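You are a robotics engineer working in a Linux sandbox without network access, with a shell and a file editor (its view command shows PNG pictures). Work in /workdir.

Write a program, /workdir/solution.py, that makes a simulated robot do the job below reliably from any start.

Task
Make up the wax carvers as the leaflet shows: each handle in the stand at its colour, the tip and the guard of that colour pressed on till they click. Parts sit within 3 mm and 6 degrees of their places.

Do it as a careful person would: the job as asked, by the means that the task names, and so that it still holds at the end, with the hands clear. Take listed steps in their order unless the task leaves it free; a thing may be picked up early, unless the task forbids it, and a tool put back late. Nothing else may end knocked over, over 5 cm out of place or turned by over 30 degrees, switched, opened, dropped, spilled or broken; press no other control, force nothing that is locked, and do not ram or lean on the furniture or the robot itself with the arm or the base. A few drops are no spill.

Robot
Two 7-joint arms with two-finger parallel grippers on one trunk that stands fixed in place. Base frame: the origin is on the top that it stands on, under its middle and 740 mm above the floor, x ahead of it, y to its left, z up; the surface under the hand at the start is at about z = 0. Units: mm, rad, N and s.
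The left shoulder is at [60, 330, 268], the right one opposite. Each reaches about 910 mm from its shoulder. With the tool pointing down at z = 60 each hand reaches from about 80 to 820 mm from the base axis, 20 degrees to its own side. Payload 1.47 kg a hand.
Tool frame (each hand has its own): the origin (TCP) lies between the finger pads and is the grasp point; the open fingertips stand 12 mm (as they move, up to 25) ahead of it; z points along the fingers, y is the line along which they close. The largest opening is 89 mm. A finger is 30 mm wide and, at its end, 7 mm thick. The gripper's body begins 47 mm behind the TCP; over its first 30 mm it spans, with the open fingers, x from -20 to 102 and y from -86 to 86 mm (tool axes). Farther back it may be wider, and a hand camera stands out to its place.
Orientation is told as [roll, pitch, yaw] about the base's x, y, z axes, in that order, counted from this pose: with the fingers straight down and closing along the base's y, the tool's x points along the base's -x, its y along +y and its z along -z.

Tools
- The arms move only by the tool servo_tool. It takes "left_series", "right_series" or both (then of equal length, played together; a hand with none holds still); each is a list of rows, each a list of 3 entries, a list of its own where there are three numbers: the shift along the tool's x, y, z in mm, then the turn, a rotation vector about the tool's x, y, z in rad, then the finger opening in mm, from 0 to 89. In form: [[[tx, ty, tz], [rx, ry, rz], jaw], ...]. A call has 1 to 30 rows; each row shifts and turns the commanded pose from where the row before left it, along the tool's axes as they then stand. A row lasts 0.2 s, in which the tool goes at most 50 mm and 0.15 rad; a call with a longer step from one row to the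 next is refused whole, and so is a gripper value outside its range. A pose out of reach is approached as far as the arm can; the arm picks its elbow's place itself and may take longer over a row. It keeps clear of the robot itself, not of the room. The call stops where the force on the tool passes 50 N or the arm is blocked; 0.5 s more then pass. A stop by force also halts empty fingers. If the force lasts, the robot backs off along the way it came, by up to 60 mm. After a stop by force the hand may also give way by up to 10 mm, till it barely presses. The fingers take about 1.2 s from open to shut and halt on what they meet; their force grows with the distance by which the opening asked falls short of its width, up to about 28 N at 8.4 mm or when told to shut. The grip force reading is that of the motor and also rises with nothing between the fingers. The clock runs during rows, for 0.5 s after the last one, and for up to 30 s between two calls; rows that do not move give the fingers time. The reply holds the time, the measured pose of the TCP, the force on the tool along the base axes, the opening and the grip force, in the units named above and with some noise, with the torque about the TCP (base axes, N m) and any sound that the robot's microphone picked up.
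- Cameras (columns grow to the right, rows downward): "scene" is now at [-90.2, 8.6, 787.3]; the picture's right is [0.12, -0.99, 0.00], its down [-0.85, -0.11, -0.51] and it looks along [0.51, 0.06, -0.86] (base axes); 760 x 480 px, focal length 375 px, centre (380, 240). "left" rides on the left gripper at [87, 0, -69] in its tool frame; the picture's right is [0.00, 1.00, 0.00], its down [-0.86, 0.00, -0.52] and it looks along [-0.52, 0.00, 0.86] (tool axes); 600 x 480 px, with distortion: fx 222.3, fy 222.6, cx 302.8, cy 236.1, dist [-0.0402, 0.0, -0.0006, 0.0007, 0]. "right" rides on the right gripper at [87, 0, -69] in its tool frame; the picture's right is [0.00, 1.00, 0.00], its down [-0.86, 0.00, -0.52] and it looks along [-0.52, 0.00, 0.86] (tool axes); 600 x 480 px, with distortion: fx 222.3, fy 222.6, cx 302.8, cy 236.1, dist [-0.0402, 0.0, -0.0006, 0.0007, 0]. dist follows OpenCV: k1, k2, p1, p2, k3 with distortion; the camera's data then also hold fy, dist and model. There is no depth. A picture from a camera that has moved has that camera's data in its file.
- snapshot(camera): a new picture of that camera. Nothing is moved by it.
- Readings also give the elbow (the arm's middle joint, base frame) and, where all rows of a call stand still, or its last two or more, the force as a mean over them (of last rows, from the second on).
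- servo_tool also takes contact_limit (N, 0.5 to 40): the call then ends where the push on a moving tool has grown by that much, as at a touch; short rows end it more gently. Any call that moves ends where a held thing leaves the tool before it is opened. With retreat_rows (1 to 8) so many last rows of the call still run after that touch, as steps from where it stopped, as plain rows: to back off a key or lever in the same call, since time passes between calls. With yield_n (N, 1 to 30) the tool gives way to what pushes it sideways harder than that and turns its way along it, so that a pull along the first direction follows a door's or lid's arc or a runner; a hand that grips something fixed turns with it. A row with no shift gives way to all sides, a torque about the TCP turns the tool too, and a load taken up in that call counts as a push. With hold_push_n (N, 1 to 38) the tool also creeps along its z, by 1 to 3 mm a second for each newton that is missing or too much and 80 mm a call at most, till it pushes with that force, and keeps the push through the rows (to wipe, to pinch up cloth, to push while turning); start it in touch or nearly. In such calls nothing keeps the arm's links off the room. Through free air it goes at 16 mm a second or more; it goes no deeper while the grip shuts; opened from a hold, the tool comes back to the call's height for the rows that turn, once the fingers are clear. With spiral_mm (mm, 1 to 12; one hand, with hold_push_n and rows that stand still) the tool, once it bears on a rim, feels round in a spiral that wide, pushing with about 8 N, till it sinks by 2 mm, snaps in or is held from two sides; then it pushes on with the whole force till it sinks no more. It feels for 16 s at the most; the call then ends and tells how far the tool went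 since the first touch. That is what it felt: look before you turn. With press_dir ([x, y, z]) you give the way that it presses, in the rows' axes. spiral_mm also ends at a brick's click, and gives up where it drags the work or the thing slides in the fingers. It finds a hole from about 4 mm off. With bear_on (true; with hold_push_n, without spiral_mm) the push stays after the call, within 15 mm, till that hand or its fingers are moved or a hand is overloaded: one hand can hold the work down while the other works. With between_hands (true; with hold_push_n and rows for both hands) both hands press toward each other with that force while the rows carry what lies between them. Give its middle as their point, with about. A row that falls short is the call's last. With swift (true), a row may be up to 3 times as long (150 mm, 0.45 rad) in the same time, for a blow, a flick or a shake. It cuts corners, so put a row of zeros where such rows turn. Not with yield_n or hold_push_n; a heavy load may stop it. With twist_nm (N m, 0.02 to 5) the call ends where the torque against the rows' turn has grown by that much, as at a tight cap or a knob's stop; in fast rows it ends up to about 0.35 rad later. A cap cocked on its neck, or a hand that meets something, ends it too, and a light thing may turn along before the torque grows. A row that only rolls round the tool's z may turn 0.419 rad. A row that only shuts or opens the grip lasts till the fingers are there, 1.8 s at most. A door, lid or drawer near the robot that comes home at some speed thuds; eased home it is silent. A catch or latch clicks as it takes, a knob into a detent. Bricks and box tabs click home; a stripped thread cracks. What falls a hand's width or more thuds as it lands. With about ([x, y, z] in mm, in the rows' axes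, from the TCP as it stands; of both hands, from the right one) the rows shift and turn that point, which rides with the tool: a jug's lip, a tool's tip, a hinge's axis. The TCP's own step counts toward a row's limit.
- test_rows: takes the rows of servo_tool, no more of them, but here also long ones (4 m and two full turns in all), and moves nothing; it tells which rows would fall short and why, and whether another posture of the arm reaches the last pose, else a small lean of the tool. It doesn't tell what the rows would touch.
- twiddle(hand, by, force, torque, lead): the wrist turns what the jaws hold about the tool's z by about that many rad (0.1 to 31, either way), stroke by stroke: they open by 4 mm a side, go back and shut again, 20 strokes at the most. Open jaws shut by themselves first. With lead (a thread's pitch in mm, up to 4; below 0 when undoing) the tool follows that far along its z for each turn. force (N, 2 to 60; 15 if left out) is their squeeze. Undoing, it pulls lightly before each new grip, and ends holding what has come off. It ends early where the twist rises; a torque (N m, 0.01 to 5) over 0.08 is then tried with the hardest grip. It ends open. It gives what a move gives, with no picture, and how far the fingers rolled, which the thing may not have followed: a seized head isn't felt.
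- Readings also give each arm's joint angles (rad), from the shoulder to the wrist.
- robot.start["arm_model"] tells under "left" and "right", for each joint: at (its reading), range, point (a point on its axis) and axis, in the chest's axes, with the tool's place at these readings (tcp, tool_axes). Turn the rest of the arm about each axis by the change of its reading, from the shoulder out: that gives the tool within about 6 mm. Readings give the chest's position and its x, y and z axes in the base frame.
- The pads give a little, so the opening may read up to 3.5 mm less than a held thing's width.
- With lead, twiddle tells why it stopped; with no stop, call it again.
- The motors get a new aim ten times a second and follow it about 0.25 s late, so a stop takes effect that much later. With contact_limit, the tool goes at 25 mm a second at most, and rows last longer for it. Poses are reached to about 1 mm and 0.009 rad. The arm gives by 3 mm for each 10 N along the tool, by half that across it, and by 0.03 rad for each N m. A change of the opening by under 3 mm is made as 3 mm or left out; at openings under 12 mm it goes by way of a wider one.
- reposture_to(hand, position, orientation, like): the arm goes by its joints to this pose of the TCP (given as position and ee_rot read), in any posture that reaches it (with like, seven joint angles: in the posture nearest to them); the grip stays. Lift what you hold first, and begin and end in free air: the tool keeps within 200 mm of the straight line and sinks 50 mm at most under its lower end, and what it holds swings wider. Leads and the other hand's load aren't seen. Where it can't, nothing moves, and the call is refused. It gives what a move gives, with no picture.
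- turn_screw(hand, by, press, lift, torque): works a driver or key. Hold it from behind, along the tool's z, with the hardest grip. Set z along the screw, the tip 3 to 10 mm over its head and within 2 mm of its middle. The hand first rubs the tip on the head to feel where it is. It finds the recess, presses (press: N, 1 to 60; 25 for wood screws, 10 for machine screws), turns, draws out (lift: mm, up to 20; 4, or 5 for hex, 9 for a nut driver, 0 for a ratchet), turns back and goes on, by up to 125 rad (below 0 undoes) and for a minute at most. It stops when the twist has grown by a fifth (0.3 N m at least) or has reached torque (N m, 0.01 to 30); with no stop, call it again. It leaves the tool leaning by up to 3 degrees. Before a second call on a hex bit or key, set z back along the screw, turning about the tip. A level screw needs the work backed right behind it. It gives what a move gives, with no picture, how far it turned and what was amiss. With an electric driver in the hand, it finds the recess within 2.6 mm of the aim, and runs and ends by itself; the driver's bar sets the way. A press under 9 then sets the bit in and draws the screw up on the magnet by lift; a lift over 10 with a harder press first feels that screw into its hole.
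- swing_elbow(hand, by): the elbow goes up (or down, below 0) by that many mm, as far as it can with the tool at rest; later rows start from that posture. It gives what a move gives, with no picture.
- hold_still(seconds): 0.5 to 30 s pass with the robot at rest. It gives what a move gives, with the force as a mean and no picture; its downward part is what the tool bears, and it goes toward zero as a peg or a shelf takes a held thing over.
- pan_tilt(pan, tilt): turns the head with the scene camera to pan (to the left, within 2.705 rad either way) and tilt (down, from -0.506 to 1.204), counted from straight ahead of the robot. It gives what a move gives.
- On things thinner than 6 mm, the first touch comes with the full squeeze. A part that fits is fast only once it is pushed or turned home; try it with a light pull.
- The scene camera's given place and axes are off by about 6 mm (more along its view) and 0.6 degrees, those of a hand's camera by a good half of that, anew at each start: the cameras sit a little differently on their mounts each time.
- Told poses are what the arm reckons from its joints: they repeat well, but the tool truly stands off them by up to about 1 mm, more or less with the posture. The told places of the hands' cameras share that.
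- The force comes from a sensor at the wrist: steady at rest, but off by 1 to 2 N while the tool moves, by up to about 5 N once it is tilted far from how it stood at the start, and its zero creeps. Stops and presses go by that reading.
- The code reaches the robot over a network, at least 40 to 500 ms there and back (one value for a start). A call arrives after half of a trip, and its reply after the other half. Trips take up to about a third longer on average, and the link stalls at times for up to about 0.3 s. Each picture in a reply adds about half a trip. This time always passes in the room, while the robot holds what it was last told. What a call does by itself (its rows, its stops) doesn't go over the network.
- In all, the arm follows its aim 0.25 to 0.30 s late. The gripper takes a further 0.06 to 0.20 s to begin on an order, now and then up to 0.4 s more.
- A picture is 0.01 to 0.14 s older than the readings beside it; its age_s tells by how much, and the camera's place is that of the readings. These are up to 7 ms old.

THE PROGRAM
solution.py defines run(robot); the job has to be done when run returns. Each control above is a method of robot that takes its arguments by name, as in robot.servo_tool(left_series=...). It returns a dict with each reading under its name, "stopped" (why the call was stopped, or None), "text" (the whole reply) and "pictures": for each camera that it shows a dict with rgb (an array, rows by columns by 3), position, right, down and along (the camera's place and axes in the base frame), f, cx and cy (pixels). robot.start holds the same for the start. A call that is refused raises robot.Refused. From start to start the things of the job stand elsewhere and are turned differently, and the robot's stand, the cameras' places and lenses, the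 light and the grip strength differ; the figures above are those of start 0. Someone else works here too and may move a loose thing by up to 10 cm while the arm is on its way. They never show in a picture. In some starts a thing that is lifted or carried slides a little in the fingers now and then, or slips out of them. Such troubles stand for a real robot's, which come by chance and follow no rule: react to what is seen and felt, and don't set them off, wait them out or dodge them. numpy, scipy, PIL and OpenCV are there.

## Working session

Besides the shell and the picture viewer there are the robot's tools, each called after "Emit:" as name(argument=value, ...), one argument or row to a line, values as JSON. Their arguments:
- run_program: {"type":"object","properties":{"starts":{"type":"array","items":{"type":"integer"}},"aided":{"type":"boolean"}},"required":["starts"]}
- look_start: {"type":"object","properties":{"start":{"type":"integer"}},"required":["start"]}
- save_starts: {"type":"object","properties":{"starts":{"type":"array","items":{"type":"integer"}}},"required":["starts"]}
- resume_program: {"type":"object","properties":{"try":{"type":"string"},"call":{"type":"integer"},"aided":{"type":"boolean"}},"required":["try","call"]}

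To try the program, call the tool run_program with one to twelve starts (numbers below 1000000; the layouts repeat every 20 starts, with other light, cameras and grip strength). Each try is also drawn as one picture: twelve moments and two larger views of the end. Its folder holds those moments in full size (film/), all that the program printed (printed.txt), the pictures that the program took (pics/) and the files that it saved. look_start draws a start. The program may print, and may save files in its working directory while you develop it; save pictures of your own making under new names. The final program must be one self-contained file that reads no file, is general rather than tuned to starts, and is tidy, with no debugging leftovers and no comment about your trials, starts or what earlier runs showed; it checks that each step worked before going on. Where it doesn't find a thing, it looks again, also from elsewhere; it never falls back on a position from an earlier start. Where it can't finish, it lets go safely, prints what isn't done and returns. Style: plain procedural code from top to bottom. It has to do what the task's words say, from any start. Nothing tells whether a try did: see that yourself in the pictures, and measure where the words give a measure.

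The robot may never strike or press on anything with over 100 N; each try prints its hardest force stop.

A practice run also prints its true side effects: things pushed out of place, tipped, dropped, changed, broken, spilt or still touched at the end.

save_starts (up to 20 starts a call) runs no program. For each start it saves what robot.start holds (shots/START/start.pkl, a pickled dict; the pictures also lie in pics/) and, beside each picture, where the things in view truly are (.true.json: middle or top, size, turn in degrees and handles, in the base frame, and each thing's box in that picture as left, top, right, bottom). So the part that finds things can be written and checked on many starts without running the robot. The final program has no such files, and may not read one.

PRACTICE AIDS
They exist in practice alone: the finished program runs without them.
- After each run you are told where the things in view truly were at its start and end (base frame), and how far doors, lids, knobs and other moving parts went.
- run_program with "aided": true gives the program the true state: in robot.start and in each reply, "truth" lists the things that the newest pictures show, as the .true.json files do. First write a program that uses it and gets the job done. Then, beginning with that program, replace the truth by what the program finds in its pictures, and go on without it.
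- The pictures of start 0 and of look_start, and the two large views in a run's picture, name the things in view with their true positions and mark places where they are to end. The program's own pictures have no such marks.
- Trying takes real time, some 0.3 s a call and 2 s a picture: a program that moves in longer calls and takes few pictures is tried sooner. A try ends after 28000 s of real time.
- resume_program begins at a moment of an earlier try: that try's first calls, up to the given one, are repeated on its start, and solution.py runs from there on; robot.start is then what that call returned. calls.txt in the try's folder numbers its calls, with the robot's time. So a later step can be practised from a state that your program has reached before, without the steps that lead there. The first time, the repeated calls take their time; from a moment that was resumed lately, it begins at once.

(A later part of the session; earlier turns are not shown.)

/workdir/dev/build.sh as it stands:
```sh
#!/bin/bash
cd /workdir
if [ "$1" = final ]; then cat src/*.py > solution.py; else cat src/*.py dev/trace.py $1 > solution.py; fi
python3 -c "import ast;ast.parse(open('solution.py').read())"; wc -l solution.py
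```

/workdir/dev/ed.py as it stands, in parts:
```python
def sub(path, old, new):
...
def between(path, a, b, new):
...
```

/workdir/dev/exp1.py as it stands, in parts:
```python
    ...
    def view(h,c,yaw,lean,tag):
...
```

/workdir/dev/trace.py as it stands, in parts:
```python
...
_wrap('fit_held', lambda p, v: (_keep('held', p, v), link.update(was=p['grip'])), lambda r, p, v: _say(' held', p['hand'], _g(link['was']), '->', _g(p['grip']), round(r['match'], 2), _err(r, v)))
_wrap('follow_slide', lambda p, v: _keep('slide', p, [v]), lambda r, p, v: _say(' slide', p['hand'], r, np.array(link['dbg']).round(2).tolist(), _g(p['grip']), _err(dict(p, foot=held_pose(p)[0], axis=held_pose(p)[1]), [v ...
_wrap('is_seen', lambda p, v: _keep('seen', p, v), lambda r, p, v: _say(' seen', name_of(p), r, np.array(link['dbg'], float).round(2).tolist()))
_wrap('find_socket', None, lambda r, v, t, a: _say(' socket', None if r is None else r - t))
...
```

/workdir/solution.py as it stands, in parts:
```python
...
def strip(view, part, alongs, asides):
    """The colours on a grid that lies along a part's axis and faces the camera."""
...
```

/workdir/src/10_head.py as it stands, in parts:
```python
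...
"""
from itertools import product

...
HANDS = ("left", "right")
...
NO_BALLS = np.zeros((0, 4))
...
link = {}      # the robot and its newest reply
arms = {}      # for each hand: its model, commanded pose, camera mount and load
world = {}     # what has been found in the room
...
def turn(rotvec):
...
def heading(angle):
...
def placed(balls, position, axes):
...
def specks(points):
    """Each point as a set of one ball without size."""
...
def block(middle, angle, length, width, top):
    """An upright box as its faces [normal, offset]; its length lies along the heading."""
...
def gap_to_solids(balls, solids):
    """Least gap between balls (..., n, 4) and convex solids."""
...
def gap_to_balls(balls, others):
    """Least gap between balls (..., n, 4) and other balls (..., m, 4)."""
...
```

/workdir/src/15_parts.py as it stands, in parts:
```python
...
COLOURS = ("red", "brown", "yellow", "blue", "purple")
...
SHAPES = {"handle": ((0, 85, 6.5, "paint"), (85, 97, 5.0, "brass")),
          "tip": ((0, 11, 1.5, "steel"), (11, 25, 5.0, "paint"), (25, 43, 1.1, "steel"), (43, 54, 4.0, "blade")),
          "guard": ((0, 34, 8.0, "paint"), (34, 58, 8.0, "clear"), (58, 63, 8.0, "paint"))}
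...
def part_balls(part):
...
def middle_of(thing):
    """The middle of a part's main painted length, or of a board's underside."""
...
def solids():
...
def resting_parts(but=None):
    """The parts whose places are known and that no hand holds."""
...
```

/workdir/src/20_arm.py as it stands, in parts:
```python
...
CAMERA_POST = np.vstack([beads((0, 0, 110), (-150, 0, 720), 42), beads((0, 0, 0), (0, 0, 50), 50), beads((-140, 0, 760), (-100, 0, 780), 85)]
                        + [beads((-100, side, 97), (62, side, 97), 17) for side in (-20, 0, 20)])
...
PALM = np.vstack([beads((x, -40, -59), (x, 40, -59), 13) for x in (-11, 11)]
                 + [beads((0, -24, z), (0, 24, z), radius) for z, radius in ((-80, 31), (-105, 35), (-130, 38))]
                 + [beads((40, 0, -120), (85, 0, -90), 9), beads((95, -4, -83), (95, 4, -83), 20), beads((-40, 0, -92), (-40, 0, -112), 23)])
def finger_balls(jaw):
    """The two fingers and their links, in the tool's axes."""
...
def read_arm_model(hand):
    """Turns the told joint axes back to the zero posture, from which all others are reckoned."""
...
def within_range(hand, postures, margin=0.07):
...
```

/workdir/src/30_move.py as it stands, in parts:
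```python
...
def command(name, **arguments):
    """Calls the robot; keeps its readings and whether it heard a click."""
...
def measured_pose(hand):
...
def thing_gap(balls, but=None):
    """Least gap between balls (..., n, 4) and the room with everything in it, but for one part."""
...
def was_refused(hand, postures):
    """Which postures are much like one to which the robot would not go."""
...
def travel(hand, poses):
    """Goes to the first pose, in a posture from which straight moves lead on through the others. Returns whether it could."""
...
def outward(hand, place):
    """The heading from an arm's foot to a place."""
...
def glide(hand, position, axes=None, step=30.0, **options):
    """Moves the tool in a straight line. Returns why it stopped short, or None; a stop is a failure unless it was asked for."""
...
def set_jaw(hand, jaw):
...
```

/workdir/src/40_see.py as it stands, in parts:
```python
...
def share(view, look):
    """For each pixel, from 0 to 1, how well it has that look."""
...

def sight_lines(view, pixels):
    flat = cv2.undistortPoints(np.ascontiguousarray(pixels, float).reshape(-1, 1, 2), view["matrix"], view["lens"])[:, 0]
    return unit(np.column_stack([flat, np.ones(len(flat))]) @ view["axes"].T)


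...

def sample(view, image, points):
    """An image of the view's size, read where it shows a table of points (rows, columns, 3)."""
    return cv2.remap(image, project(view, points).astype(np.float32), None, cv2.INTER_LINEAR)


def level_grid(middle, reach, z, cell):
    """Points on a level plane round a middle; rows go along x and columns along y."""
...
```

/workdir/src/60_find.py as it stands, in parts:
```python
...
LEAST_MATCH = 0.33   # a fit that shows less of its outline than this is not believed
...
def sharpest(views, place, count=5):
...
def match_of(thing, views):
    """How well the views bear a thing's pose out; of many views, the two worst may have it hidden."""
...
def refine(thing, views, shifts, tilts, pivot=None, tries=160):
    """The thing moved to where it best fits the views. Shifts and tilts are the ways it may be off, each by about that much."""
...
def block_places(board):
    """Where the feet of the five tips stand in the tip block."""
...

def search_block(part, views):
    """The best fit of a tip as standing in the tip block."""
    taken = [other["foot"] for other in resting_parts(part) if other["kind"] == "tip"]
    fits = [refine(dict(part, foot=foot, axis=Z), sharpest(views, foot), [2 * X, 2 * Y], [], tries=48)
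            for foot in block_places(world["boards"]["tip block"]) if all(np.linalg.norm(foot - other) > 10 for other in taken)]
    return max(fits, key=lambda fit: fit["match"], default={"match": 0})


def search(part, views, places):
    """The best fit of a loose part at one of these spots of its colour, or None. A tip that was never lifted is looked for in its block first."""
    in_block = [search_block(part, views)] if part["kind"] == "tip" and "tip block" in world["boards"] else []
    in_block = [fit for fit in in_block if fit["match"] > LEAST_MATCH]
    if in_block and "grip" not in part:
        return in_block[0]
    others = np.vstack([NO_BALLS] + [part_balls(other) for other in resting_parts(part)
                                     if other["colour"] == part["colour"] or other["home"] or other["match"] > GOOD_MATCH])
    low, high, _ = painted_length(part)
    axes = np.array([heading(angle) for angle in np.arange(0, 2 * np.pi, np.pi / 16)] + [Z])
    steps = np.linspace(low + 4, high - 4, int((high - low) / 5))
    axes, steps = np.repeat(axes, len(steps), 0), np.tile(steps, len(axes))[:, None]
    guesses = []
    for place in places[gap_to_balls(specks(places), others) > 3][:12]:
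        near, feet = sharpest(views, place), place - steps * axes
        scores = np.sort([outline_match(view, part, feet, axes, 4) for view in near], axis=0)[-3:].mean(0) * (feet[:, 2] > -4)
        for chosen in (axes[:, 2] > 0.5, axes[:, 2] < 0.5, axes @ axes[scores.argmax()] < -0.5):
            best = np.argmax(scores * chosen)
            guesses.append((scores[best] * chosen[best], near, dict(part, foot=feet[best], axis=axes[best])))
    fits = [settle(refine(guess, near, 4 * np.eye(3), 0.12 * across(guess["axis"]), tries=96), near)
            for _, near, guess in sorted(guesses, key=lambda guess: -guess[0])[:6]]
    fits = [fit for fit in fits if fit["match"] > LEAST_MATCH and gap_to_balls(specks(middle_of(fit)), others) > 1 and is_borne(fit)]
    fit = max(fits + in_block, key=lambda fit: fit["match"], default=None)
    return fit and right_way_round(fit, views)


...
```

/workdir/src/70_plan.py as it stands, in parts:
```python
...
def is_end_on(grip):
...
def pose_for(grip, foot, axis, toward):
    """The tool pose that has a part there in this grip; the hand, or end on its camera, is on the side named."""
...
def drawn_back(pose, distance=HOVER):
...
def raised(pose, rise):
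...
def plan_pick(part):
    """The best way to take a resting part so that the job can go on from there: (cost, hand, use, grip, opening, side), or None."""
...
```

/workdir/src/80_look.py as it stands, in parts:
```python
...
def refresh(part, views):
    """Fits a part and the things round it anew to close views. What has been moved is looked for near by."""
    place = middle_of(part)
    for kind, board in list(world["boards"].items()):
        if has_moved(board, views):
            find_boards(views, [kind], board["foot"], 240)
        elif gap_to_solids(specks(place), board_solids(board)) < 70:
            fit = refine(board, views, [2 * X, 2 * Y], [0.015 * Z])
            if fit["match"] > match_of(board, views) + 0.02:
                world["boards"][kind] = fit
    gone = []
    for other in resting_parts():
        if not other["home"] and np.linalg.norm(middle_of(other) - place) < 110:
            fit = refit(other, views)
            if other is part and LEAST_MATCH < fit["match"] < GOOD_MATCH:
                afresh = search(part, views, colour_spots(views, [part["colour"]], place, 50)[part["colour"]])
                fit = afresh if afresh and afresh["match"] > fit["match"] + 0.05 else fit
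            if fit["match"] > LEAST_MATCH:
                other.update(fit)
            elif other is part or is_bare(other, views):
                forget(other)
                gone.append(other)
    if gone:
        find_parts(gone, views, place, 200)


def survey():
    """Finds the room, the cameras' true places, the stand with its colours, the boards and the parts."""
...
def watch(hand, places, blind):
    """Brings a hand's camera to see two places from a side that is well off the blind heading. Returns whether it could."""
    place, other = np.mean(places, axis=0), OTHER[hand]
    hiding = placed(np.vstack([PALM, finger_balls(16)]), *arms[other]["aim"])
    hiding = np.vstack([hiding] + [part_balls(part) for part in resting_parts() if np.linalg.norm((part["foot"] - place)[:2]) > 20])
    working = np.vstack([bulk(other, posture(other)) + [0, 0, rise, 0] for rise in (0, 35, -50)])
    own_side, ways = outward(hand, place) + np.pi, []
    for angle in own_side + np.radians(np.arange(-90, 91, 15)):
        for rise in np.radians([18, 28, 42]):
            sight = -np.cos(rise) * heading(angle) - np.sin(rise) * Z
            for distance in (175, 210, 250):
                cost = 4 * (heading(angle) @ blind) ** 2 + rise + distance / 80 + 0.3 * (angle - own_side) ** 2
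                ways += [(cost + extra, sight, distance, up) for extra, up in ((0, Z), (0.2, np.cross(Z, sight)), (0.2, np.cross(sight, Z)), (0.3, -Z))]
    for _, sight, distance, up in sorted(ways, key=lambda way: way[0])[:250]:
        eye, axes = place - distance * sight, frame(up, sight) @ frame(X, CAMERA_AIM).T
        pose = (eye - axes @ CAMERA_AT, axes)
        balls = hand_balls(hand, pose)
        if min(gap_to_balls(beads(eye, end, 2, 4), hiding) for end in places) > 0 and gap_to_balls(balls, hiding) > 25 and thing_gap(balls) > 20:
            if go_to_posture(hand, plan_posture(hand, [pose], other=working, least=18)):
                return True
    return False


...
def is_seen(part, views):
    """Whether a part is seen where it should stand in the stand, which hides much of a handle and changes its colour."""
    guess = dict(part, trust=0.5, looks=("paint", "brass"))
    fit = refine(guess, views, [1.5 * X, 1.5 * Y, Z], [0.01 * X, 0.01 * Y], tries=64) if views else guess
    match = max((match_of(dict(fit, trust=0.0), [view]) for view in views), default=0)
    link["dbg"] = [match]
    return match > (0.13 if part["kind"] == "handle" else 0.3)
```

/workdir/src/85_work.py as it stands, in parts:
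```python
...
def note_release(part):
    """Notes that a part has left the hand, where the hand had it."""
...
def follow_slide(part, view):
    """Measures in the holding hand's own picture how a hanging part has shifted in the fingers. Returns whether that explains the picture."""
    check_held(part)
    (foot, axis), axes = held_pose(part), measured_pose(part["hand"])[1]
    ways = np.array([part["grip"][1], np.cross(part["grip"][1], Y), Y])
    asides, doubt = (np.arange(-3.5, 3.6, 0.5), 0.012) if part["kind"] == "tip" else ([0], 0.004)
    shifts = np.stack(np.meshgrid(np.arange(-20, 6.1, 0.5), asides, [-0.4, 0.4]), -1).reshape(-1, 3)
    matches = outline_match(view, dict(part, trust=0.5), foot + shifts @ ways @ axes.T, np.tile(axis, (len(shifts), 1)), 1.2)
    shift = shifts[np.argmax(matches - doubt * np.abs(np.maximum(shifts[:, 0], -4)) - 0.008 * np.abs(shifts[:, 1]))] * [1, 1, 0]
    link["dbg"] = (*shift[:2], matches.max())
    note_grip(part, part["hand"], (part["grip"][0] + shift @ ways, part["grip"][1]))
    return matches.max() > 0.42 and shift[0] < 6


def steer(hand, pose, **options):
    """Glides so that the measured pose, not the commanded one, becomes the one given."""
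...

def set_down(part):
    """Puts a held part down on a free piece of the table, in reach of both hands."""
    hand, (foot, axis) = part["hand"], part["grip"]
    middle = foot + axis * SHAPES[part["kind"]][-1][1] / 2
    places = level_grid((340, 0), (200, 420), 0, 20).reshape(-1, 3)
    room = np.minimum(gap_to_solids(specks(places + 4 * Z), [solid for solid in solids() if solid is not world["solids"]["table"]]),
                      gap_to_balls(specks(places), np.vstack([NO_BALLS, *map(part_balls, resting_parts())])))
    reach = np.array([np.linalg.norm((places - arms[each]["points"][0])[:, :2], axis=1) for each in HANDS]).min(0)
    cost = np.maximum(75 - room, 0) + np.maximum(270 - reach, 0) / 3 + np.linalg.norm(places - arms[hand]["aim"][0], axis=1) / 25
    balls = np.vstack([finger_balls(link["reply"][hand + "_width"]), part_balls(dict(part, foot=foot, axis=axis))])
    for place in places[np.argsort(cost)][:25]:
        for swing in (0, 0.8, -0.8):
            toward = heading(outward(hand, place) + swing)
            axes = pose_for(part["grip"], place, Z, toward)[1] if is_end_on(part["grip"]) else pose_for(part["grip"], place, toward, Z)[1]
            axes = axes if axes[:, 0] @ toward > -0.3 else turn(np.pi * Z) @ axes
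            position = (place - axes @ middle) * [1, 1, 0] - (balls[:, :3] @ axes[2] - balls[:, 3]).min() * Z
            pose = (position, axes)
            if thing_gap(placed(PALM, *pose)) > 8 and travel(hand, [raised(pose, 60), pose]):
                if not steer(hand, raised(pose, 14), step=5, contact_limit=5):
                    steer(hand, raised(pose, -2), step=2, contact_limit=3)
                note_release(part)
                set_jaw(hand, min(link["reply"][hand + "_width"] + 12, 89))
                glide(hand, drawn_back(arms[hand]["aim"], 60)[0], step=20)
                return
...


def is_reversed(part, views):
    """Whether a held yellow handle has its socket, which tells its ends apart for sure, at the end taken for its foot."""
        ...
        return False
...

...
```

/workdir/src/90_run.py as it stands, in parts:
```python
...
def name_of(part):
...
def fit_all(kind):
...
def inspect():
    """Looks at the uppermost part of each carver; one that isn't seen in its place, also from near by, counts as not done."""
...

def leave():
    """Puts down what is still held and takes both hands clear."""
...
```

```bash
cd /workdir && python3 - <<'EOF'
exec(open('/workdir/dev/ed.py').read())
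between('src/85_work.py','def set_down(part):','def is_reversed(', '''def laying_poses(part):
    """The poses in which a hand can put its part down on a free piece of the table, the best place first."""
    hand, (foot, axis) = part["hand"], part["grip"]
    middle = foot + axis * SHAPES[part["kind"]][-1][1] / 2
    places = level_grid((340, 0), (180, 420), 0, 30).reshape(-1, 3)
    room = np.minimum(gap_to_solids(specks(places + 4 * Z), [solid for solid in solids() if solid is not world["solids"]["table"]]),
                      gap_to_balls(specks(places), np.vstack([NO_BALLS, *map(part_balls, resting_parts())])))
    reach = np.array([np.linalg.norm(places[:, :2] - root[:2], axis=1) for root in [CAMERA_POST[0]] + [arms[each]["points"][0] for each in HANDS]]).min(0)
    cost = np.maximum(75 - room, 0) + np.maximum(270 - reach, 0) / 3 + np.linalg.norm(places - arms[hand]["aim"][0], axis=1) / 25
    balls, poses = np.vstack([finger_balls(link["reply"][hand + "_width"]), part_balls(dict(part, foot=foot, axis=axis))]), []
    for place, swing in product(places[np.argsort(cost)][:20], (0, 0.8, -0.8)):
        toward = heading(outward(hand, place) + swing)
        axes = pose_for(part["grip"], place, Z, toward)[1] if is_end_on(part["grip"]) else pose_for(part["grip"], place, toward, Z)[1]
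        axes = axes if axes[:, 0] @ toward > -0.3 else turn(np.pi * Z) @ axes
        poses.append(((place - axes @ middle) * [1, 1, 0] - (balls[:, :3] @ axes[2] - balls[:, 3]).min() * Z, axes))
    return [pose for pose in poses if thing_gap(placed(PALM, *pose)) > 8]


def set_down(part):
    """Puts a held part down, if possible so that the next grip on it leads on."""
    def leads_on(pose):
        plan = plan_pick(dict(part, foot=pose[0] + pose[1] @ part["grip"][0], axis=pose[1] @ part["grip"][1]))
        return plan is not None and plan[2] != "move"
    hand, poses = part["hand"], laying_poses(part)
    for pose in chain(filter(leads_on, poses[:15]), poses):
        if travel(hand, [raised(pose, 60), pose]):
            if not steer(hand, raised(pose, 14), step=5, contact_limit=5):
                steer(hand, raised(pose, -2), step=2, contact_limit=3)
            note_release(part)
            set_jaw(hand, min(link["reply"][hand + "_width"] + 12, 89))
            glide(hand, drawn_back(arms[hand]["aim"], 60)[0], step=20)
            return
    raise RuntimeError("there is no room to put it down")


''')
sub('src/10_head.py','from itertools import product','from itertools import chain, product')
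sub('src/60_find.py','''def search_block(part, views):
    """The best fit of a tip as standing in the tip block."""
    taken = [other["foot"] for other in resting_parts(part) if other["kind"] == "tip"]
    fits = [refine(dict(part, foot=foot, axis=Z), sharpest(views, foot), [2 * X, 2 * Y], [], tries=48)
            for foot in block_places(world["boards"]["tip block"]) if all(np.linalg.norm(foot - other) > 10 for other in taken)]
    return max(fits, key=lambda fit: fit["match"], default={"match": 0})
''','''def is_believed(fit, views):
    """Whether a fit shows enough of its outline. Any straight edge passes for a lying tip's stem, so its collar has to show too."""
    lying_tip = fit["kind"] == "tip" and fit["axis"][2] < 0.8
    return fit["match"] > LEAST_MATCH and (not lying_tip or match_of(dict(fit, looks=("paint",)), sharpest(views, middle_of(fit))) > 0.8 * LEAST_MATCH)


def search_block(tip, views):
    """The believable fits of a tip as standing in a free hole of the tip block."""
    taken = [other["foot"] for other in resting_parts(tip) if other["kind"] == "tip"]
    fits = [refine(dict(tip, foot=foot, axis=Z), sharpest(views, foot), [2 * X, 2 * Y], [], tries=48)
            for foot in block_places(world["boards"]["tip block"]) if all(np.linalg.norm(foot - other) > 10 for other in taken)]
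    return [fit for fit in fits if is_believed(fit, views)]
''')
sub('src/60_find.py','''    in_block = [search_block(part, views)] if part["kind"] == "tip" and "tip block" in world["boards"] else []
    in_block = [fit for fit in in_block if fit["match"] > LEAST_MATCH]
    if in_block and "grip" not in part:
        return in_block[0]
''','''    in_block = search_block(part, views) if part["kind"] == "tip" and "tip block" in world["boards"] else []
    if in_block and "grip" not in part:
        return max(in_block, key=lambda fit: fit["match"])
''')
sub('src/60_find.py','''    fits = [fit for fit in fits if fit["match"] > LEAST_MATCH and gap_to_balls''','''    fits = [fit for fit in fits if is_believed(fit, views) and gap_to_balls''')
sub('src/80_look.py','''            if fit["match"] > LEAST_MATCH:
                other.update(fit)''','''            if is_believed(fit, views):
                other.update(fit)''')
between('src/40_see.py','def sight_lines(','def sample(','')
sub('src/85_work.py','''    link["dbg"] = (*shift[:2], matches.max())
''','')
sub('src/80_look.py','''    link["dbg"] = [match]
''','')
s=open('dev/trace.py').read()
s=s.replace("r, np.array(link['dbg']).round(2).tolist(), _g","r, _g").replace("name_of(p), r, np.array(link['dbg'], float).round(2).tolist()))","name_of(p), r))")
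open('dev/trace.py','w').write(s)
EOF
grep -n "dbg\|on_level\|sight_lines" src/*.py dev/trace.py dev/off.py; sed -n '/^def laying_poses/,/^def is_reversed/p' src/85_work.py | tail -8; sed -n '/^def in_picture/,/^def level_grid/p' src/40_see.py; dev/build.sh
```

```text
            note_release(part)
            set_jaw(hand, min(link["reply"][hand + "_width"] + 12, 89))
            glide(hand, drawn_back(arms[hand]["aim"], 60)[0], step=20)
            return
    raise RuntimeError("there is no room to put it down")


def is_reversed(part, views):
def in_picture(view, points, margin=3):
    pixels = project(view, points)
    return ((pixels > margin) & (pixels < np.array(view["rgb"].shape[1::-1]) - margin)).all(-1)


def sample(view, image, points):
    """An image of the view's size, read where it shows a table of points (rows, columns, 3)."""
    return cv2.remap(image, project(view, points).astype(np.float32), None, cv2.INTER_LINEAR)


def level_grid(middle, reach, z, cell):
2000 solution.py
```

```bash
cd /workdir && cat > dev/lint.py <<'EOF'
import dis, builtins, ast, types, glob
src=''.join(open(f).read() for f in sorted(glob.glob('/workdir/src/*.py')))
code=compile(src,'s','exec'); G={}; exec(code,G); used=set()
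def walk(c):
    stored={i.argval for i in dis.get_instructions(c) if i.opname=='STORE_FAST'}; loaded=set()
    for i in dis.get_instructions(c):
        if i.opname in('LOAD_GLOBAL','LOAD_NAME'):
            used.add(i.argval)
            if i.argval not in G and not hasattr(builtins,i.argval): print('UNDEFINED',c.co_name,i.argval)
        if 'LOAD_FAST' in i.opname or i.opname in('LOAD_DEREF','LOAD_CLOSURE'): loaded|=set(i.argval) if isinstance(i.argval,tuple) else {i.argval}
    for n in (stored|set(c.co_varnames[:c.co_argcount]))-loaded-set(c.co_cellvars)-{'_','.0'}: print('unused local',c.co_name,n)
    for k in c.co_consts:
        if isinstance(k,types.CodeType): walk(k)
walk(code)
print('unused globals',[n for n in G if n not in used and not n.startswith('__')])
L=src.split('\n'); print('long lines',[(i+1,len(l)) for i,l in enumerate(L) if len(l)>150])
import re
print('blank runs',[(src[:m.start()].count('\n')+1,len(m.group())-1) for m in re.finditer(r'\n{4,}',src)])
for i,l in enumerate(L):
    if (l.startswith('def ') or l.startswith('# ---')) and (L[i-1] or L[i-2]) and not L[i-2].startswith('# ---'): print('spacing',i+1,l)
EOF
python3 dev/lint.py
```

```text
unused globals ['run']
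long lines [(377, 156), (554, 158), (839, 154), (847, 153), (929, 151), (1010, 152), (1141, 155), (1155, 156), (1413, 152), (1515, 151), (1576, 154), (1679, 154), (1889, 173), (1898, 156), (1914, 157)]
blank runs [(97, 3), (496, 3)]
spacing 151 # ---------------------------------------------------------------- the robot's shape and postures
```

```bash
cd /workdir && python3 - <<'EOF'
import glob
fs=sorted(glob.glob('src/*.py'))
for i,f in enumerate(fs):
    s=open(f).read().strip('\n')+'\n'
    open(f,'w').write(('' if i==0 else '\n\n')+s)
EOF
python3 dev/lint.py; dev/build.sh final; awk 'length>150{print NR": "$0}' solution.py; dev/build.sh
```

```text
unused globals ['run']
long lines [(377, 156), (553, 158), (838, 154), (846, 153), (928, 151), (1009, 152), (1140, 155), (1154, 156), (1412, 152), (1514, 151), (1575, 154), (1678, 154), (1888, 173), (1897, 156), (1913, 157)]
blank runs []
1914 solution.py
377:     vias = vias[within_range(hand, vias, 0.2) & (vias[:, 1] > min(-0.8, start[1], goal[1])) & (np.abs(vias[:, 5] - 1.25) < 1.15) & ~was_refused(hand, vias)]
553:         match = np.clip(2.5 - 2 * np.abs(off), 0, 1) * np.clip((view["saturation"] - least) / 0.12 + 0.5, 0, 1) * np.clip(view["rgb"].max(2) / 10 - 1.2, 0, 1)
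838:     evidence = sum(weight * sample(view, share(view, "wood") - share(view, "table"), grid) for view, weight in zip(views, weights)) / (sum(weights) + 0.1)
846:             fits.append(refine({"kind": kind, "foot": place * [1, 1, 0], "axis": heading(angle)}, sharpest(views, place, 6), [5 * X, 5 * Y], [0.04 * Z]))
928:     return fit["match"] > LEAST_MATCH and (not lying_tip or match_of(dict(fit, looks=("paint",)), sharpest(views, middle_of(fit))) > 0.8 * LEAST_MATCH)
1009:     soft, ring = ndimage.gaussian_filter(np.log(light + 8), 1.5), [np.round(15 * heading(angle)[:2]).astype(int) for angle in np.arange(12) * np.pi / 6]
1140:     return beds, beside, np.vstack([NO_BALLS] + [part_balls(other) for other in resting_parts(part) if np.linalg.norm(other["foot"] - part["foot"]) < 260])
1154:             ways += [(7 + abs(shift) / 9 + abs(lean) * 3 + depth / 4, "move", (np.array([shift, -31.5 * side, depth]), side * Y), 75, turn(lean * axis) @ Z)
1412:                 ways += [(cost + extra, sight, distance, up) for extra, up in ((0, Z), (0.2, np.cross(Z, sight)), (0.2, np.cross(sight, Z)), (0.3, -Z))]
1514:         stopped = glide(hand, arms[hand]["aim"][0] + last[0] - first[0], **(dict(step=2, hold_push_n=4) if rolling else dict(step=5, contact_limit=8)))
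1575:     reach = np.array([np.linalg.norm(places[:, :2] - root[:2], axis=1) for root in [CAMERA_POST[0]] + [arms[each]["points"][0] for each in HANDS]]).min(0)
1678:         command("servo_tool", **{hand + "_series": [[[0, 0, 0], [0, 0, 0], 0.0]] * 5}, hold_push_n=10, press_dir=(-part["grip"][1]).tolist(), spiral_mm=5)
1888:     for step in [recover] + [lambda part=part: "hand" in part and set_down(part) for part in world["parts"].values()] + [lambda hand=hand: park(hand) for hand in HANDS * 2]:
1897:     world.update(parts={(kind, colour): {"kind": kind, "colour": colour, "home": False, "tries": 0, "failed": []} for kind in SHAPES for colour in COLOURS},
1913:     left = [name_of(part) + " (in place, but it gave no click)" * part["home"] for part in world["parts"].values() if not part["home"] or part.get("silent")]
1999 solution.py
```

```bash
cd /workdir && python3 - <<'EOF'
exec(open('/workdir/dev/ed.py').read())
sub('src/30_move.py','''    vias = vias[within_range(hand, vias, 0.2) & (vias[:, 1] > min(-0.8, start[1], goal[1])) & (np.abs(vias[:, 5] - 1.25) < 1.15) & ~was_refused(hand, vias)]
''','''    easy = (vias[:, 1] > min(-0.8, start[1], goal[1])) & (np.abs(vias[:, 5] - 1.25) < 1.15)
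    vias = vias[easy & within_range(hand, vias, 0.2) & ~was_refused(hand, vias)]
''')
sub('src/40_see.py','''        match = np.clip(2.5 - 2 * np.abs(off), 0, 1) * np.clip((view["saturation"] - least) / 0.12 + 0.5, 0, 1) * np.clip(view["rgb"].max(2) / 10 - 1.2, 0, 1)
''','''        vivid, lit = np.clip((view["saturation"] - least) / 0.12 + 0.5, 0, 1), np.clip(view["rgb"].max(2) / 10 - 1.2, 0, 1)
        match = np.clip(2.5 - 2 * np.abs(off), 0, 1) * vivid * lit
''')
sub('src/60_find.py','''    evidence = sum(weight * sample(view, share(view, "wood") - share(view, "table"), grid) for view, weight in zip(views, weights)) / (sum(weights) + 0.1)
''','''    wood = [sample(view, share(view, "wood") - share(view, "table"), grid) for view in views]
    evidence = sum(weight * seen for weight, seen in zip(weights, wood)) / (sum(weights) + 0.1)
''')
sub('src/60_find.py','''            fits.append(refine({"kind": kind, "foot": place * [1, 1, 0], "axis": heading(angle)}, sharpest(views, place, 6), [5 * X, 5 * Y], [0.04 * Z]))
''','''            guess = {"kind": kind, "foot": place * [1, 1, 0], "axis": heading(angle)}
            fits.append(refine(guess, sharpest(views, place, 6), [5 * X, 5 * Y], [0.04 * Z]))
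''')
sub('src/60_find.py','''    lying_tip = fit["kind"] == "tip" and fit["axis"][2] < 0.8
    return fit["match"] > LEAST_MATCH and (not lying_tip or match_of(dict(fit, looks=("paint",)), sharpest(views, middle_of(fit))) > 0.8 * LEAST_MATCH)
''','''    if fit["kind"] == "tip" and fit["axis"][2] < 0.8 and match_of(dict(fit, looks=("paint",)), sharpest(views, middle_of(fit))) < 0.8 * LEAST_MATCH:
        return False
    return fit["match"] > LEAST_MATCH
''')
sub('src/60_find.py','''    soft, ring = ndimage.gaussian_filter(np.log(light + 8), 1.5), [np.round(15 * heading(angle)[:2]).astype(int) for angle in np.arange(12) * np.pi / 6]
''','''    soft = ndimage.gaussian_filter(np.log(light + 8), 1.5)
    ring = [np.round(15 * heading(angle)[:2]).astype(int) for angle in np.arange(12) * np.pi / 6]
''')
sub('src/70_plan.py','''    return beds, beside, np.vstack([NO_BALLS] + [part_balls(other) for other in resting_parts(part) if np.linalg.norm(other["foot"] - part["foot"]) < 260])
''','''    near = [part_balls(other) for other in resting_parts(part) if np.linalg.norm(other["foot"] - part["foot"]) < 260]
    return beds, beside, np.vstack([NO_BALLS] + near)
''')
sub('src/70_plan.py','''            ways += [(7 + abs(shift) / 9 + abs(lean) * 3 + depth / 4, "move", (np.array([shift, -31.5 * side, depth]), side * Y), 75, turn(lean * axis) @ Z)
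                     for shift in (0, 9, -9, 13, -13) for side in (1, -1) for lean in (0, 0.15, -0.15, 0.4, -0.4, 0.8, -0.8) for depth in (13, 15.5)]
''','''            for shift, side, lean, depth in product((0, 9, -9, 13, -13), (1, -1), (0, 0.15, -0.15, 0.4, -0.4, 0.8, -0.8), (13, 15.5)):
                by_ends = (np.array([shift, -31.5 * side, depth]), side * Y)
                ways.append((7 + abs(shift) / 9 + abs(lean) * 3 + depth / 4, "move", by_ends, 75, turn(lean * axis) @ Z))
''')
sub('src/80_look.py','''            for distance in (175, 210, 250):
                cost = 4 * (heading(angle) @ blind) ** 2 + rise + distance / 80 + 0.3 * (angle - own_side) ** 2
                ways += [(cost + extra, sight, distance, up) for extra, up in ((0, Z), (0.2, np.cross(Z, sight)), (0.2, np.cross(sight, Z)), (0.3, -Z))]
''','''            ups = (0, Z), (0.2, np.cross(Z, sight)), (0.2, np.cross(sight, Z)), (0.3, -Z)
            for distance in (175, 210, 250):
                cost = 4 * (heading(angle) @ blind) ** 2 + rise + distance / 80 + 0.3 * (angle - own_side) ** 2
                ways += [(cost + extra, sight, distance, up) for extra, up in ups]
''')
sub('src/85_work.py','''        stopped = glide(hand, arms[hand]["aim"][0] + last[0] - first[0], **(dict(step=2, hold_push_n=4) if rolling else dict(step=5, contact_limit=8)))
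''','''        manner = dict(step=2, hold_push_n=4) if rolling else dict(step=5, contact_limit=8)
        stopped = glide(hand, arms[hand]["aim"][0] + last[0] - first[0], **manner)
''')
sub('src/85_work.py','''    reach = np.array([np.linalg.norm(places[:, :2] - root[:2], axis=1) for root in [CAMERA_POST[0]] + [arms[each]["points"][0] for each in HANDS]]).min(0)
''','''    roots = [CAMERA_POST[0]] + [arms[each]["points"][0] for each in HANDS]
    reach = np.min([np.linalg.norm(places[:, :2] - root[:2], axis=1) for root in roots], axis=0)
''')
sub('src/85_work.py','''        command("servo_tool", **{hand + "_series": [[[0, 0, 0], [0, 0, 0], 0.0]] * 5}, hold_push_n=10, press_dir=(-part["grip"][1]).tolist(), spiral_mm=5)
''','''        still = {hand + "_series": [[[0, 0, 0], [0, 0, 0], 0.0]] * 5}
        command("servo_tool", **still, hold_push_n=10, press_dir=(-part["grip"][1]).tolist(), spiral_mm=5)
''')
between('src/90_run.py','def leave():',None,'''def attempt(step, *arguments):
    """Does a step of clearing away; if it fails, the later ones are still worth doing."""
    try:
        step(*arguments)
    except (RuntimeError, link["robot"].Refused) as trouble:
        print(f"while clearing away: {trouble}")


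def leave():
    """Puts down what is still held and takes both hands clear."""
    attempt(recover)
    for part in world["parts"].values():
        if "hand" in part:
            attempt(set_down, part)
    for hand in HANDS * 2:
        attempt(park, hand)


def run(robot):
    link.update(robot=robot, reply=robot.start, clicked=False)
    parts = {(kind, colour): {"kind": kind, "colour": colour, "home": False, "tries": 0, "failed": []} for kind in SHAPES for colour in COLOURS}
    world.update(parts=parts, boards={}, solids={"table": np.array([[0, 0, 1, 0.0]])}, casts={}, mounts={})
    for hand in HANDS:
        read_arm_model(hand)
        arms[hand].update(aim=measured_pose(hand), jaw=89.0)
    try:
        survey()
        for _ in range(2):
            for kind in SHAPES:
                fit_all(kind)
            inspect()
            if all(part["home"] for part in parts.values()):
                break
    except (RuntimeError, robot.Refused) as trouble:
        print(f"had to stop: {trouble}")
    leave()
    undone = [name_of(part) for part in parts.values() if not part["home"]]
    undone += [name_of(part) + " (in place, but it gave no click)" for part in parts.values() if part["home"] and part.get("silent")]
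    print("not done: " + ", ".join(undone) if undone else "all five carvers are made up")
''')
sub('src/90_run.py','def attempt(step','def try_step(step')
s=open('src/90_run.py').read().replace('    attempt(recover)','    try_step(recover)').replace('attempt(set_down','try_step(set_down').replace('attempt(park','try_step(park'); open('src/90_run.py','w').write(s)
EOF
python3 dev/lint.py; dev/build.sh; timeout 500 python3 dev/t_plan.py 20 26
```

```text
unused globals ['run']
long lines []
blank runs []
2021 solution.py
20 r2z3 r2z3 r2z3 r3z3 l4p70z3t | r1 r1 r1 r1 r1 | r1z3 r1z3 r2z3 r2z3 r1z3 15
26 r2z3 r2z3 r2z3 r3z3 r2z3 | r3p-25 r3p-25 r2p-25 r7p-18 l6p-14 | r1z3 r1z3 l1z3 r3z3 NONE[ 185. -333.    7.] 19
```

Emit:
run_program(
  starts=[100,101,102,103,104,105,107,108],
)

```text
start 100: the program ran to its end; ended at 1013 s after 576 calls; force stops 0; side effects: none; picture: runs/030_start100/film.png
truly, at the start (base frame, mm): needle carver handle middle [220.0, 273.0, 23.0], turned -104.0 degrees; spoon carver handle middle [245.0, 378.0, 23.0], turned -104.0 degrees; ball carver handle middle [211.0, 238.0, 23.0], turned -104.0 degrees; hook carver handle middle [237.0, 344.0, 23.0], turned -104.0 degrees; loop carver handle middle [228.0, 308.0, 23.0], turned -104.0 degrees; needle tip middle [288.0, -245.0, 36.0], turned -93.0 degrees; tip guard middle [423.0, -148.0, 8.0], turned 97.0 degrees; spoon tip middle [284.0, -325.0, 36.0], turned -93.0 degrees; tip guard middle [406.0, -303.0, 8.0], turned 120.0 degrees; ball tip middle [292.0, -165.0, 34.0], turned -93.0 degrees; tip guard middle [432.0, -267.0, 8.0], turned 91.0 degrees; hook tip middle [286.0, -285.0, 36.0], turned -93.0 degrees; tip guard middle [454.0, -361.0, 8.0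], turned -80.0 degrees; loop tip middle [290.0, -205.0, 36.0], turned -93.0 degrees; tip guard middle [396.0, -102.0, 8.0], turned -112.0 degrees; guard board middle [355.0, -270.0, 14.0], turned -90.0 degrees
truly, at the end (base frame, mm): needle carver handle middle [244.0, 96.0, 59.0], turned 11.0 degrees; spoon carver handle middle [245.0, 48.0, 59.0], turned -101.0 degrees; ball carver handle middle [245.0, 1.0, 59.0], turned 9.0 degrees; hook carver handle middle [245.0, -48.0, 59.0], turned 1.0 degrees; loop carver handle middle [245.0, -95.0, 59.0], turned 6.0 degrees; needle tip middle [245.0, 96.0, 123.0], turned -167.0 degrees; tip guard middle [244.0, 96.0, 125.0], turned -88.0 degrees; spoon tip middle [244.0, 48.0, 123.0], turned -93.0 degrees; tip guard middle [245.0, 48.0, 125.0], turned 91.0 degrees; ball tip middle [245.0, 1.0, 122.0], turned -166.0 degrees; tip guard middle [245.0, 1.0, 125.0], turned -88.0 degrees; hook tip middle [245.0, -48.0, 123.0], turned -152.0 degrees; tip guard middle [245.0, -48.0, 125.0], turned -89.0 degrees; loop tip middle [245.0, -96.0, 123.0], turned -106.0 degrees; tip guard middle [245.0, -95.0, 125.0], turned 89.0 degrees
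all five carvers are made up

start 101: the program ran to its end; ended at 958 s after 599 calls; force stops 0; side effects: none; picture: runs/030_start101/film.png
truly, at the start (base frame, mm): needle carver handle middle [376.0, 218.0, 23.0], turned -62.0 degrees; spoon carver handle middle [325.0, 313.0, 23.0], turned -62.0 degrees; ball carver handle middle [393.0, 186.0, 23.0], turned -62.0 degrees; hook carver handle middle [341.0, 282.0, 23.0], turned -62.0 degrees; loop carver handle middle [359.0, 249.0, 23.0], turned -62.0 degrees; needle tip middle [203.0, -198.0, 36.0], turned -86.0 degrees; tip guard middle [301.0, -238.0, 16.0], turned -156.0 degrees; spoon tip middle [209.0, -278.0, 36.0], turned -86.0 degrees; tip guard middle [241.0, -308.0, 8.0], turned 173.0 degrees; ball tip middle [198.0, -118.0, 34.0], turned -86.0 degrees; tip guard middle [263.0, -271.0, 8.0], turned -3.0 degrees; hook tip middle [206.0, -238.0, 36.0], turned -86.0 degrees; tip guard middle [324.0, -360.0, 8.0], turned -35.0 degrees; loop tip middle [201.0, -158.0, 36.0], turned -86.0 degrees; tip guard middle [480.0, -205.0, 8.0], turned -92.0 degrees; carver set leaflet middle [579.0, 23.0, 133.0], turned -87.0 degrees
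truly, at the end (base frame, mm): needle carver handle middle [295.0, 146.0, 59.0], turned 9.0 degrees; spoon carver handle middle [295.0, 98.0, 59.0], turned 7.0 degrees; ball carver handle middle [295.0, 50.0, 59.0], turned 11.0 degrees; hook carver handle middle [295.0, 2.0, 59.0], turned 10.0 degrees; loop carver handle middle [295.0, -46.0, 59.0], turned 11.0 degrees; tip guard middle [295.0, 146.0, 125.0], turned 30.0 degrees; spoon tip middle [295.0, 98.0, 124.0], turned 4.0 degrees; tip guard middle [295.0, 98.0, 125.0], turned -18.0 degrees; ball tip middle [295.0, 50.0, 122.0], turned -175.0 degrees; tip guard middle [295.0, 50.0, 125.0], turned -73.0 degrees; hook tip middle [296.0, 2.0, 123.0], turned 5.0 degrees; tip guard middle [296.0, 2.0, 125.0], turned -22.0 degrees; loop tip middle [295.0, -46.0, 123.0], turned -162.0 degrees; tip guard middle [295.0, -46.0, 125.0], turned -108.0 degrees
all five carvers are made up

start 102: the program ran to its end; ended at 982 s after 650 calls; force stops 0; side effects: none; picture: runs/030_start102/film.png
truly, at the start (base frame, mm): needle carver handle middle [317.0, 328.0, 23.0], turned -89.0 degrees; spoon carver handle middle [315.0, 436.0, 23.0], turned -89.0 degrees; ball carver handle middle [318.0, 292.0, 23.0], turned -89.0 degrees; hook carver handle middle [316.0, 401.0, 23.0], turned -89.0 degrees; loop carver handle middle [317.0, 364.0, 23.0], turned -89.0 degrees; needle tip middle [231.0, -187.0, 36.0], turned -58.0 degrees; tip guard middle [442.0, -78.0, 8.0], turned 111.0 degrees; spoon tip middle [273.0, -255.0, 36.0], turned -58.0 degrees; tip guard middle [480.0, -281.0, 8.0], turned 19.0 degrees; ball tip middle [189.0, -119.0, 34.0], turned -58.0 degrees; tip guard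 middle [478.0, -205.0, 8.0], turned -80.0 degrees; hook tip middle [252.0, -221.0, 36.0], turned -58.0 degrees; tip guard middle [462.0, -321.0, 8.0], turned 140.0 degrees; loop tip middle [210.0, -153.0, 36.0], turned -58.0 degrees; tip guard middle [500.0, -174.0, 8.0], turned 106.0 degrees; carver set leaflet middle [571.0, 81.0, 133.0], turned -91.0 degrees
truly, at the end (base frame, mm): needle carver handle middle [295.0, 146.0, 59.0], turned 11.0 degrees; spoon carver handle middle [295.0, 98.0, 59.0], turned -12.0 degrees; ball carver handle middle [295.0, 50.0, 59.0], turned 12.0 degrees; hook carver handle middle [295.0, 2.0, 59.0], turned -11.0 degrees; loop carver handle middle [295.0, -46.0, 59.0], turned -11.0 degrees; tip guard middle [295.0, 146.0, 125.0], turned -158.0 degrees; spoon tip middle [295.0, 98.0, 124.0], turned -74.0 degrees; tip guard middle [295.0, 98.0, 125.0], turned -88.0 degrees; ball tip middle [295.0, 50.0, 121.0], turned 3.0 degrees; tip guard middle [295.0, 50.0, 125.0], turned 69.0 degrees; hook tip middle [295.0, 2.0, 123.0], turned -28.0 degrees; tip guard middle [295.0, 2.0, 125.0], turned 85.0 degrees; tip guard middle [295.0, -46.0, 125.0], turned -90.0 degrees
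setback with the brown guard: the right arm was stopped (right hand): the held thing left the tool; the commanded pose is now the measured one
setback with the brown guard: the fingers didn't get hold of it
all five carvers are made up

start 103: the program ran to its end; ended at 980 s after 615 calls; force stops 0; side effects: none; picture: runs/030_start103/film.png
truly, at the start (base frame, mm): needle carver handle middle [324.0, 260.0, 23.0], turned -61.0 degrees; spoon carver handle middle [271.0, 354.0, 23.0], turned -61.0 degrees; ball carver handle middle [341.0, 229.0, 23.0], turned -61.0 degrees; hook carver handle middle [288.0, 324.0, 23.0], turned -61.0 degrees; loop carver handle middle [306.0, 292.0, 23.0], turned -61.0 degrees; needle tip middle [231.0, -350.0, 36.0], turned -116.0 degrees; tip guard middle [406.0, -167.0, 8.0], turned 42.0 degrees; spoon tip middle [195.0, -422.0, 36.0], turned -116.0 degrees; tip guard middle [411.0, -338.0, 8.0], turned 61.0 degrees; ball tip middle [267.0, -278.0, 34.0], turned -116.0 degrees; tip guard middle [372.0, -269.0, 20.0], turned -12.0 degrees; hook tip middle [213.0, -386.0, 36.0], turned -116.0 degrees; tip guard middle [371.0, -386.0, 8.0], turned -87.0 degrees; loop tip middle [249.0, -314.0, 36.0], turned -116.0 degrees; tip guard middle [472.0, -150.0, 8.0], turned -103.0 degrees; carver set leaflet middle [610.0, -81.0, 133.0], turned -89.0 degrees
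truly, at the end (base frame, mm): needle carver handle middle [295.0, 46.0, 59.0], turned 9.0 degrees; spoon carver handle middle [295.0, -2.0, 59.0], turned 8.0 degrees; ball carver handle middle [295.0, -50.0, 59.0], turned 7.0 degrees; hook carver handle middle [295.0, -97.0, 59.0], turned -11.0 degrees; loop carver handle middle [295.0, -146.0, 59.0], turned -11.0 degrees; needle tip middle [295.0, 46.0, 123.0], turned -11.0 degrees; tip guard middle [295.0, 46.0, 125.0], turned -90.0 degrees; spoon tip middle [296.0, -2.0, 123.0], turned -86.0 degrees; tip guard middle [295.0, -2.0, 125.0], turned -89.0 degrees; ball tip middle [295.0, -50.0, 121.0], turned -162.0 degrees; tip guard middle [295.0, -50.0, 125.0], turned -114.0 degrees; hook tip middle [295.0, -98.0, 123.0], turned -164.0 degrees; tip guard middle [295.0, -97.0, 125.0], turned -68.0 degrees; loop tip middle [295.0, -146.0, 123.0], turned -133.0 degrees; tip guard middle [295.0, -146.0, 125.0], turned 85.0 degrees
all five carvers are made up

start 104: the program ran to its end; ended at 865 s after 570 calls; force stops 0; side effects: none; picture: runs/030_start104/film.png
truly, at the start (base frame, mm): needle carver handle middle [301.0, 290.0, 23.0], turned -60.0 degrees; spoon carver handle middle [247.0, 383.0, 23.0], turned -60.0 degrees; ball carver handle middle [319.0, 259.0, 23.0], turned -60.0 degrees; hook carver handle middle [264.0, 353.0, 23.0], turned -60.0 degrees; loop carver handle middle [283.0, 321.0, 23.0], turned -60.0 degrees; needle tip middle [262.0, -316.0, 36.0], turned -108.0 degrees; tip guard middle [496.0, -245.0, 8.0], turned -42.0 degrees; spoon tip middle [237.0, -392.0, 36.0], turned -108.0 degrees; tip guard middle [452.0, -274.0, 8.0], turned 19.0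 degrees; ball tip middle [286.0, -240.0, 34.0], turned -108.0 degrees; tip guard middle [395.0, -285.0, 44.0], turned -84.0 degrees; hook tip middle [249.0, -354.0, 36.0], turned -108.0 degrees; tip guard middle [467.0, -380.0, 8.0], turned 163.0 degrees; loop tip middle [274.0, -278.0, 36.0], turned -108.0 degrees; tip guard middle [472.0, -201.0, 8.0], turned 160.0 degrees; guard board middle [395.0, -285.0, 14.0], turned -84.0 degrees
truly, at the end (base frame, mm): needle carver handle middle [295.0, 97.0, 59.0], turned 11.0 degrees; spoon carver handle middle [295.0, 48.0, 59.0], turned -79.0 degrees; ball carver handle middle [295.0, 0.0, 59.0], turned 10.0 degrees; hook carver handle middle [295.0, -47.0, 59.0], turned 8.0 degrees; loop carver handle middle [295.0, -95.0, 59.0], turned 11.0 degrees; tip guard middle [295.0, 97.0, 125.0], turned -73.0 degrees; spoon tip middle [295.0, 48.0, 123.0], turned -78.0 degrees; tip guard middle [295.0, 48.0, 125.0], turned 112.0 degrees; ball tip middle [295.0, 0.0, 121.0], turned -168.0 degrees; tip guard middle [296.0, 0.0, 125.0], turned -99.0 degrees; hook tip middle [295.0, -48.0, 123.0], turned -168.0 degrees; tip guard middle [295.0, -47.0, 125.0], turned 89.0 degrees; loop tip middle [295.0, -95.0, 124.0], turned -138.0 degrees; tip guard middle [295.0, -95.0, 125.0], turned 82.0 degrees
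setback with the brown guard: the fingers didn't get hold of it
all five carvers are made up

start 105: the program ran to its end; ended at 1225 s after 631 calls; force stops 0; side effects: none; picture: runs/030_start105/film.png
truly, at the start (base frame, mm): needle carver handle middle [281.0, 248.0, 23.0], turned -83.0 degrees; spoon carver handle middle [268.0, 355.0, 23.0], turned -83.0 degrees; ball carver handle middle [285.0, 212.0, 23.0], turned -83.0 degrees; hook carver handle middle [272.0, 320.0, 23.0], turned -83.0 degrees; loop carver handle middle [276.0, 284.0, 23.0], turned -83.0 degrees; tip guard middle [309.0, -90.0, 8.0], turned -65.0 degrees; spoon tip middle [145.0, -231.0, 36.0], turned -66.0 degrees; tip guard middle [401.0, -239.0, 8.0], turned 65.0 degrees; ball tip middle [81.0, -84.0, 34.0], turned -66.0 degrees; tip guard middle [204.0, -170.0, 8.0], turned 11.0 degrees; hook tip middle [129.0, -194.0, 36.0], turned -66.0 degrees; tip guard middle [390.0, -297.0, 8.0], turned 137.0 degrees; loop tip middle [97.0, -121.0, 36.0], turned -66.0 degrees; tip guard middle [254.0, -104.0, 44.0], turned -78.0 degrees; carver set leaflet middle [504.0, 115.0, 133.0], turned -89.0 degrees; handle rest middle [271.0, 283.0, 11.0], turned -83.0 degrees
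truly, at the end (base frame, mm): needle carver handle middle [195.0, 146.0, 59.0], turned 10.0 degrees; spoon carver handle middle [195.0, 98.0, 59.0], turned -11.0 degrees; ball carver handle middle [195.0, 50.0, 59.0], turned 11.0 degrees; hook carver handle middle [195.0, 2.0, 59.0], turned -4.0 degrees; loop carver handle middle [195.0, -46.0, 59.0], turned 0.0 degrees; tip guard middle [195.0, 146.0, 125.0], turned 19.0 degrees; spoon tip middle [195.0, 99.0, 123.0], turned 18.0 degrees; tip guard middle [195.0, 98.0, 125.0], turned 112.0 degrees; ball tip middle [195.0, 51.0, 121.0], turned -7.0 degrees; tip guard middle [195.0, 51.0, 125.0], turned 35.0 degrees; hook tip middle [195.0, 2.0, 123.0], turned 10.0 degrees; tip guard middle [195.0, 2.0, 125.0], turned 90.0 degrees; loop tip middle [195.0, -46.0, 123.0], turned 21.0 degrees; tip guard middle [195.0, -46.0, 125.0], turned -167.0 degrees
setback with the brown guard: the right arm was stopped (right hand): the held thing left the tool; the commanded pose is now the measured one
setback with the purple guard: the fingers didn't get hold of it
all five carvers are made up

start 107: the program ran to its end; ended at 836 s after 551 calls; force stops 0; side effects: none; picture: runs/030_start107/film.png
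truly, at the start (base frame, mm): needle carver handle middle [261.0, 346.0, 23.0], turned -64.0 degrees; spoon carver handle middle [214.0, 444.0, 23.0], turned -64.0 degrees; ball carver handle middle [276.0, 314.0, 23.0], turned -64.0 degrees; hook carver handle middle [229.0, 412.0, 23.0], turned -64.0 degrees; loop carver handle middle [245.0, 379.0, 23.0], turned -64.0 degrees; needle tip middle [247.0, -227.0, 36.0], turned -126.0 degrees; tip guard middle [466.0, -135.0, 8.0], turned -35.0 degrees; spoon tip middle [199.0, -291.0, 36.0], turned -126.0 degrees; tip guard middle [387.0, -234.0, 44.0], turned -88.0 degrees; ball tip middle [294.0, -163.0, 34.0], turned -126.0 degrees; tip guard middle [447.0, -170.0, 8.0], turned -74.0 degrees; hook tip middle [223.0, -259.0, 36.0], turned -126.0 degrees; tip guard middle [443.0, -322.0, 8.0], turned 80.0 degrees; loop tip middle [270.0, -195.0, 36.0], turned -126.0 degrees; tip guard middle [463.0, -58.0, 8.0], turned -53.0 degrees; guard board middle [386.0, -194.0, 14.0], turned -88.0 degrees
truly, at the end (base frame, mm): needle carver handle middle [295.0, 146.0, 59.0], turned 5.0 degrees; spoon carver handle middle [294.0, 98.0, 59.0], turned -101.0 degrees; ball carver handle middle [295.0, 50.0, 59.0], turned 11.0 degrees; hook carver handle middle [295.0, 2.0, 59.0], turned -98.0 degrees; loop carver handle middle [295.0, -46.0, 59.0], turned -93.0 degrees; tip guard middle [295.0, 146.0, 125.0], turned -84.0 degrees; spoon tip middle [295.0, 98.0, 123.0], turned -21.0 degrees; tip guard middle [294.0, 98.0, 125.0], turned -107.0 degrees; ball tip middle [294.0, 50.0, 121.0], turned -171.0 degrees; tip guard middle [295.0, 50.0, 125.0], turned -107.0 degrees; hook tip middle [295.0, 2.0, 124.0], turned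 -20.0 degrees; tip guard middle [295.0, 2.0, 125.0], turned -90.0 degrees; loop tip middle [295.0, -46.0, 123.0], turned -158.0 degrees; tip guard middle [295.0, -46.0, 125.0], turned -90.0 degrees
all five carvers are made up

start 108: the program ran to its end; ended at 949 s after 587 calls; force stops 0; side effects: none; picture: runs/030_start108/film.png
truly, at the start (base frame, mm): needle carver handle middle [275.0, 367.0, 23.0], turned -102.0 degrees; spoon carver handle middle [298.0, 472.0, 23.0], turned -102.0 degrees; ball carver handle middle [267.0, 332.0, 23.0], turned -102.0 degrees; hook carver handle middle [291.0, 438.0, 23.0], turned -102.0 degrees; loop carver handle middle [283.0, 402.0, 23.0], turned -102.0 degrees; needle tip middle [99.0, -150.0, 36.0], turned -108.0 degrees; tip guard middle [277.0, -99.0, 20.0], turned -166.0 degrees; spoon tip middle [73.0, -226.0, 36.0], turned -108.0 degrees; tip guard middle [382.0, -184.0, 8.0], turned -28.0 degrees; ball tip middle [124.0, -74.0, 34.0], turned -108.0 degrees; tip guard middle [355.0, -128.0, 8.0], turned -101.0 degrees; hook tip middle [86.0, -188.0, 36.0], turned -108.0 degrees; tip guard middle [299.0, -289.0, 8.0], turned -112.0 degrees; loop tip middle [111.0, -112.0, 36.0], turned -108.0 degrees; tip guard middle [307.0, -48.0, 15.0], turned -53.0 degrees; carver set leaflet middle [506.0, 248.0, 133.0], turned -92.0 degrees
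truly, at the end (base frame, mm): needle carver handle middle [195.0, 246.0, 59.0], turned 11.0 degrees; spoon carver handle middle [195.0, 198.0, 59.0], turned -11.0 degrees; ball carver handle middle [195.0, 150.0, 59.0], turned 0.0 degrees; hook carver handle middle [195.0, 102.0, 59.0], turned -12.0 degrees; loop carver handle middle [195.0, 54.0, 59.0], turned 11.0 degrees; tip guard middle [195.0, 246.0, 125.0], turned 180.0 degrees; spoon tip middle [194.0, 198.0, 123.0], turned 162.0 degrees; tip guard middle [195.0, 198.0, 125.0], turned -91.0 degrees; ball tip middle [195.0, 150.0, 121.0], turned -4.0 degrees; tip guard middle [195.0, 150.0, 125.0], turned 91.0 degrees; hook tip middle [194.0, 102.0, 123.0], turned 176.0 degrees; tip guard middle [194.0, 102.0, 125.0], turned 89.0 degrees; loop tip middle [195.0, 54.0, 123.0], turned -34.0 degrees; tip guard middle [195.0, 54.0, 125.0], turned 67.0 degrees
all five carvers are made up
```

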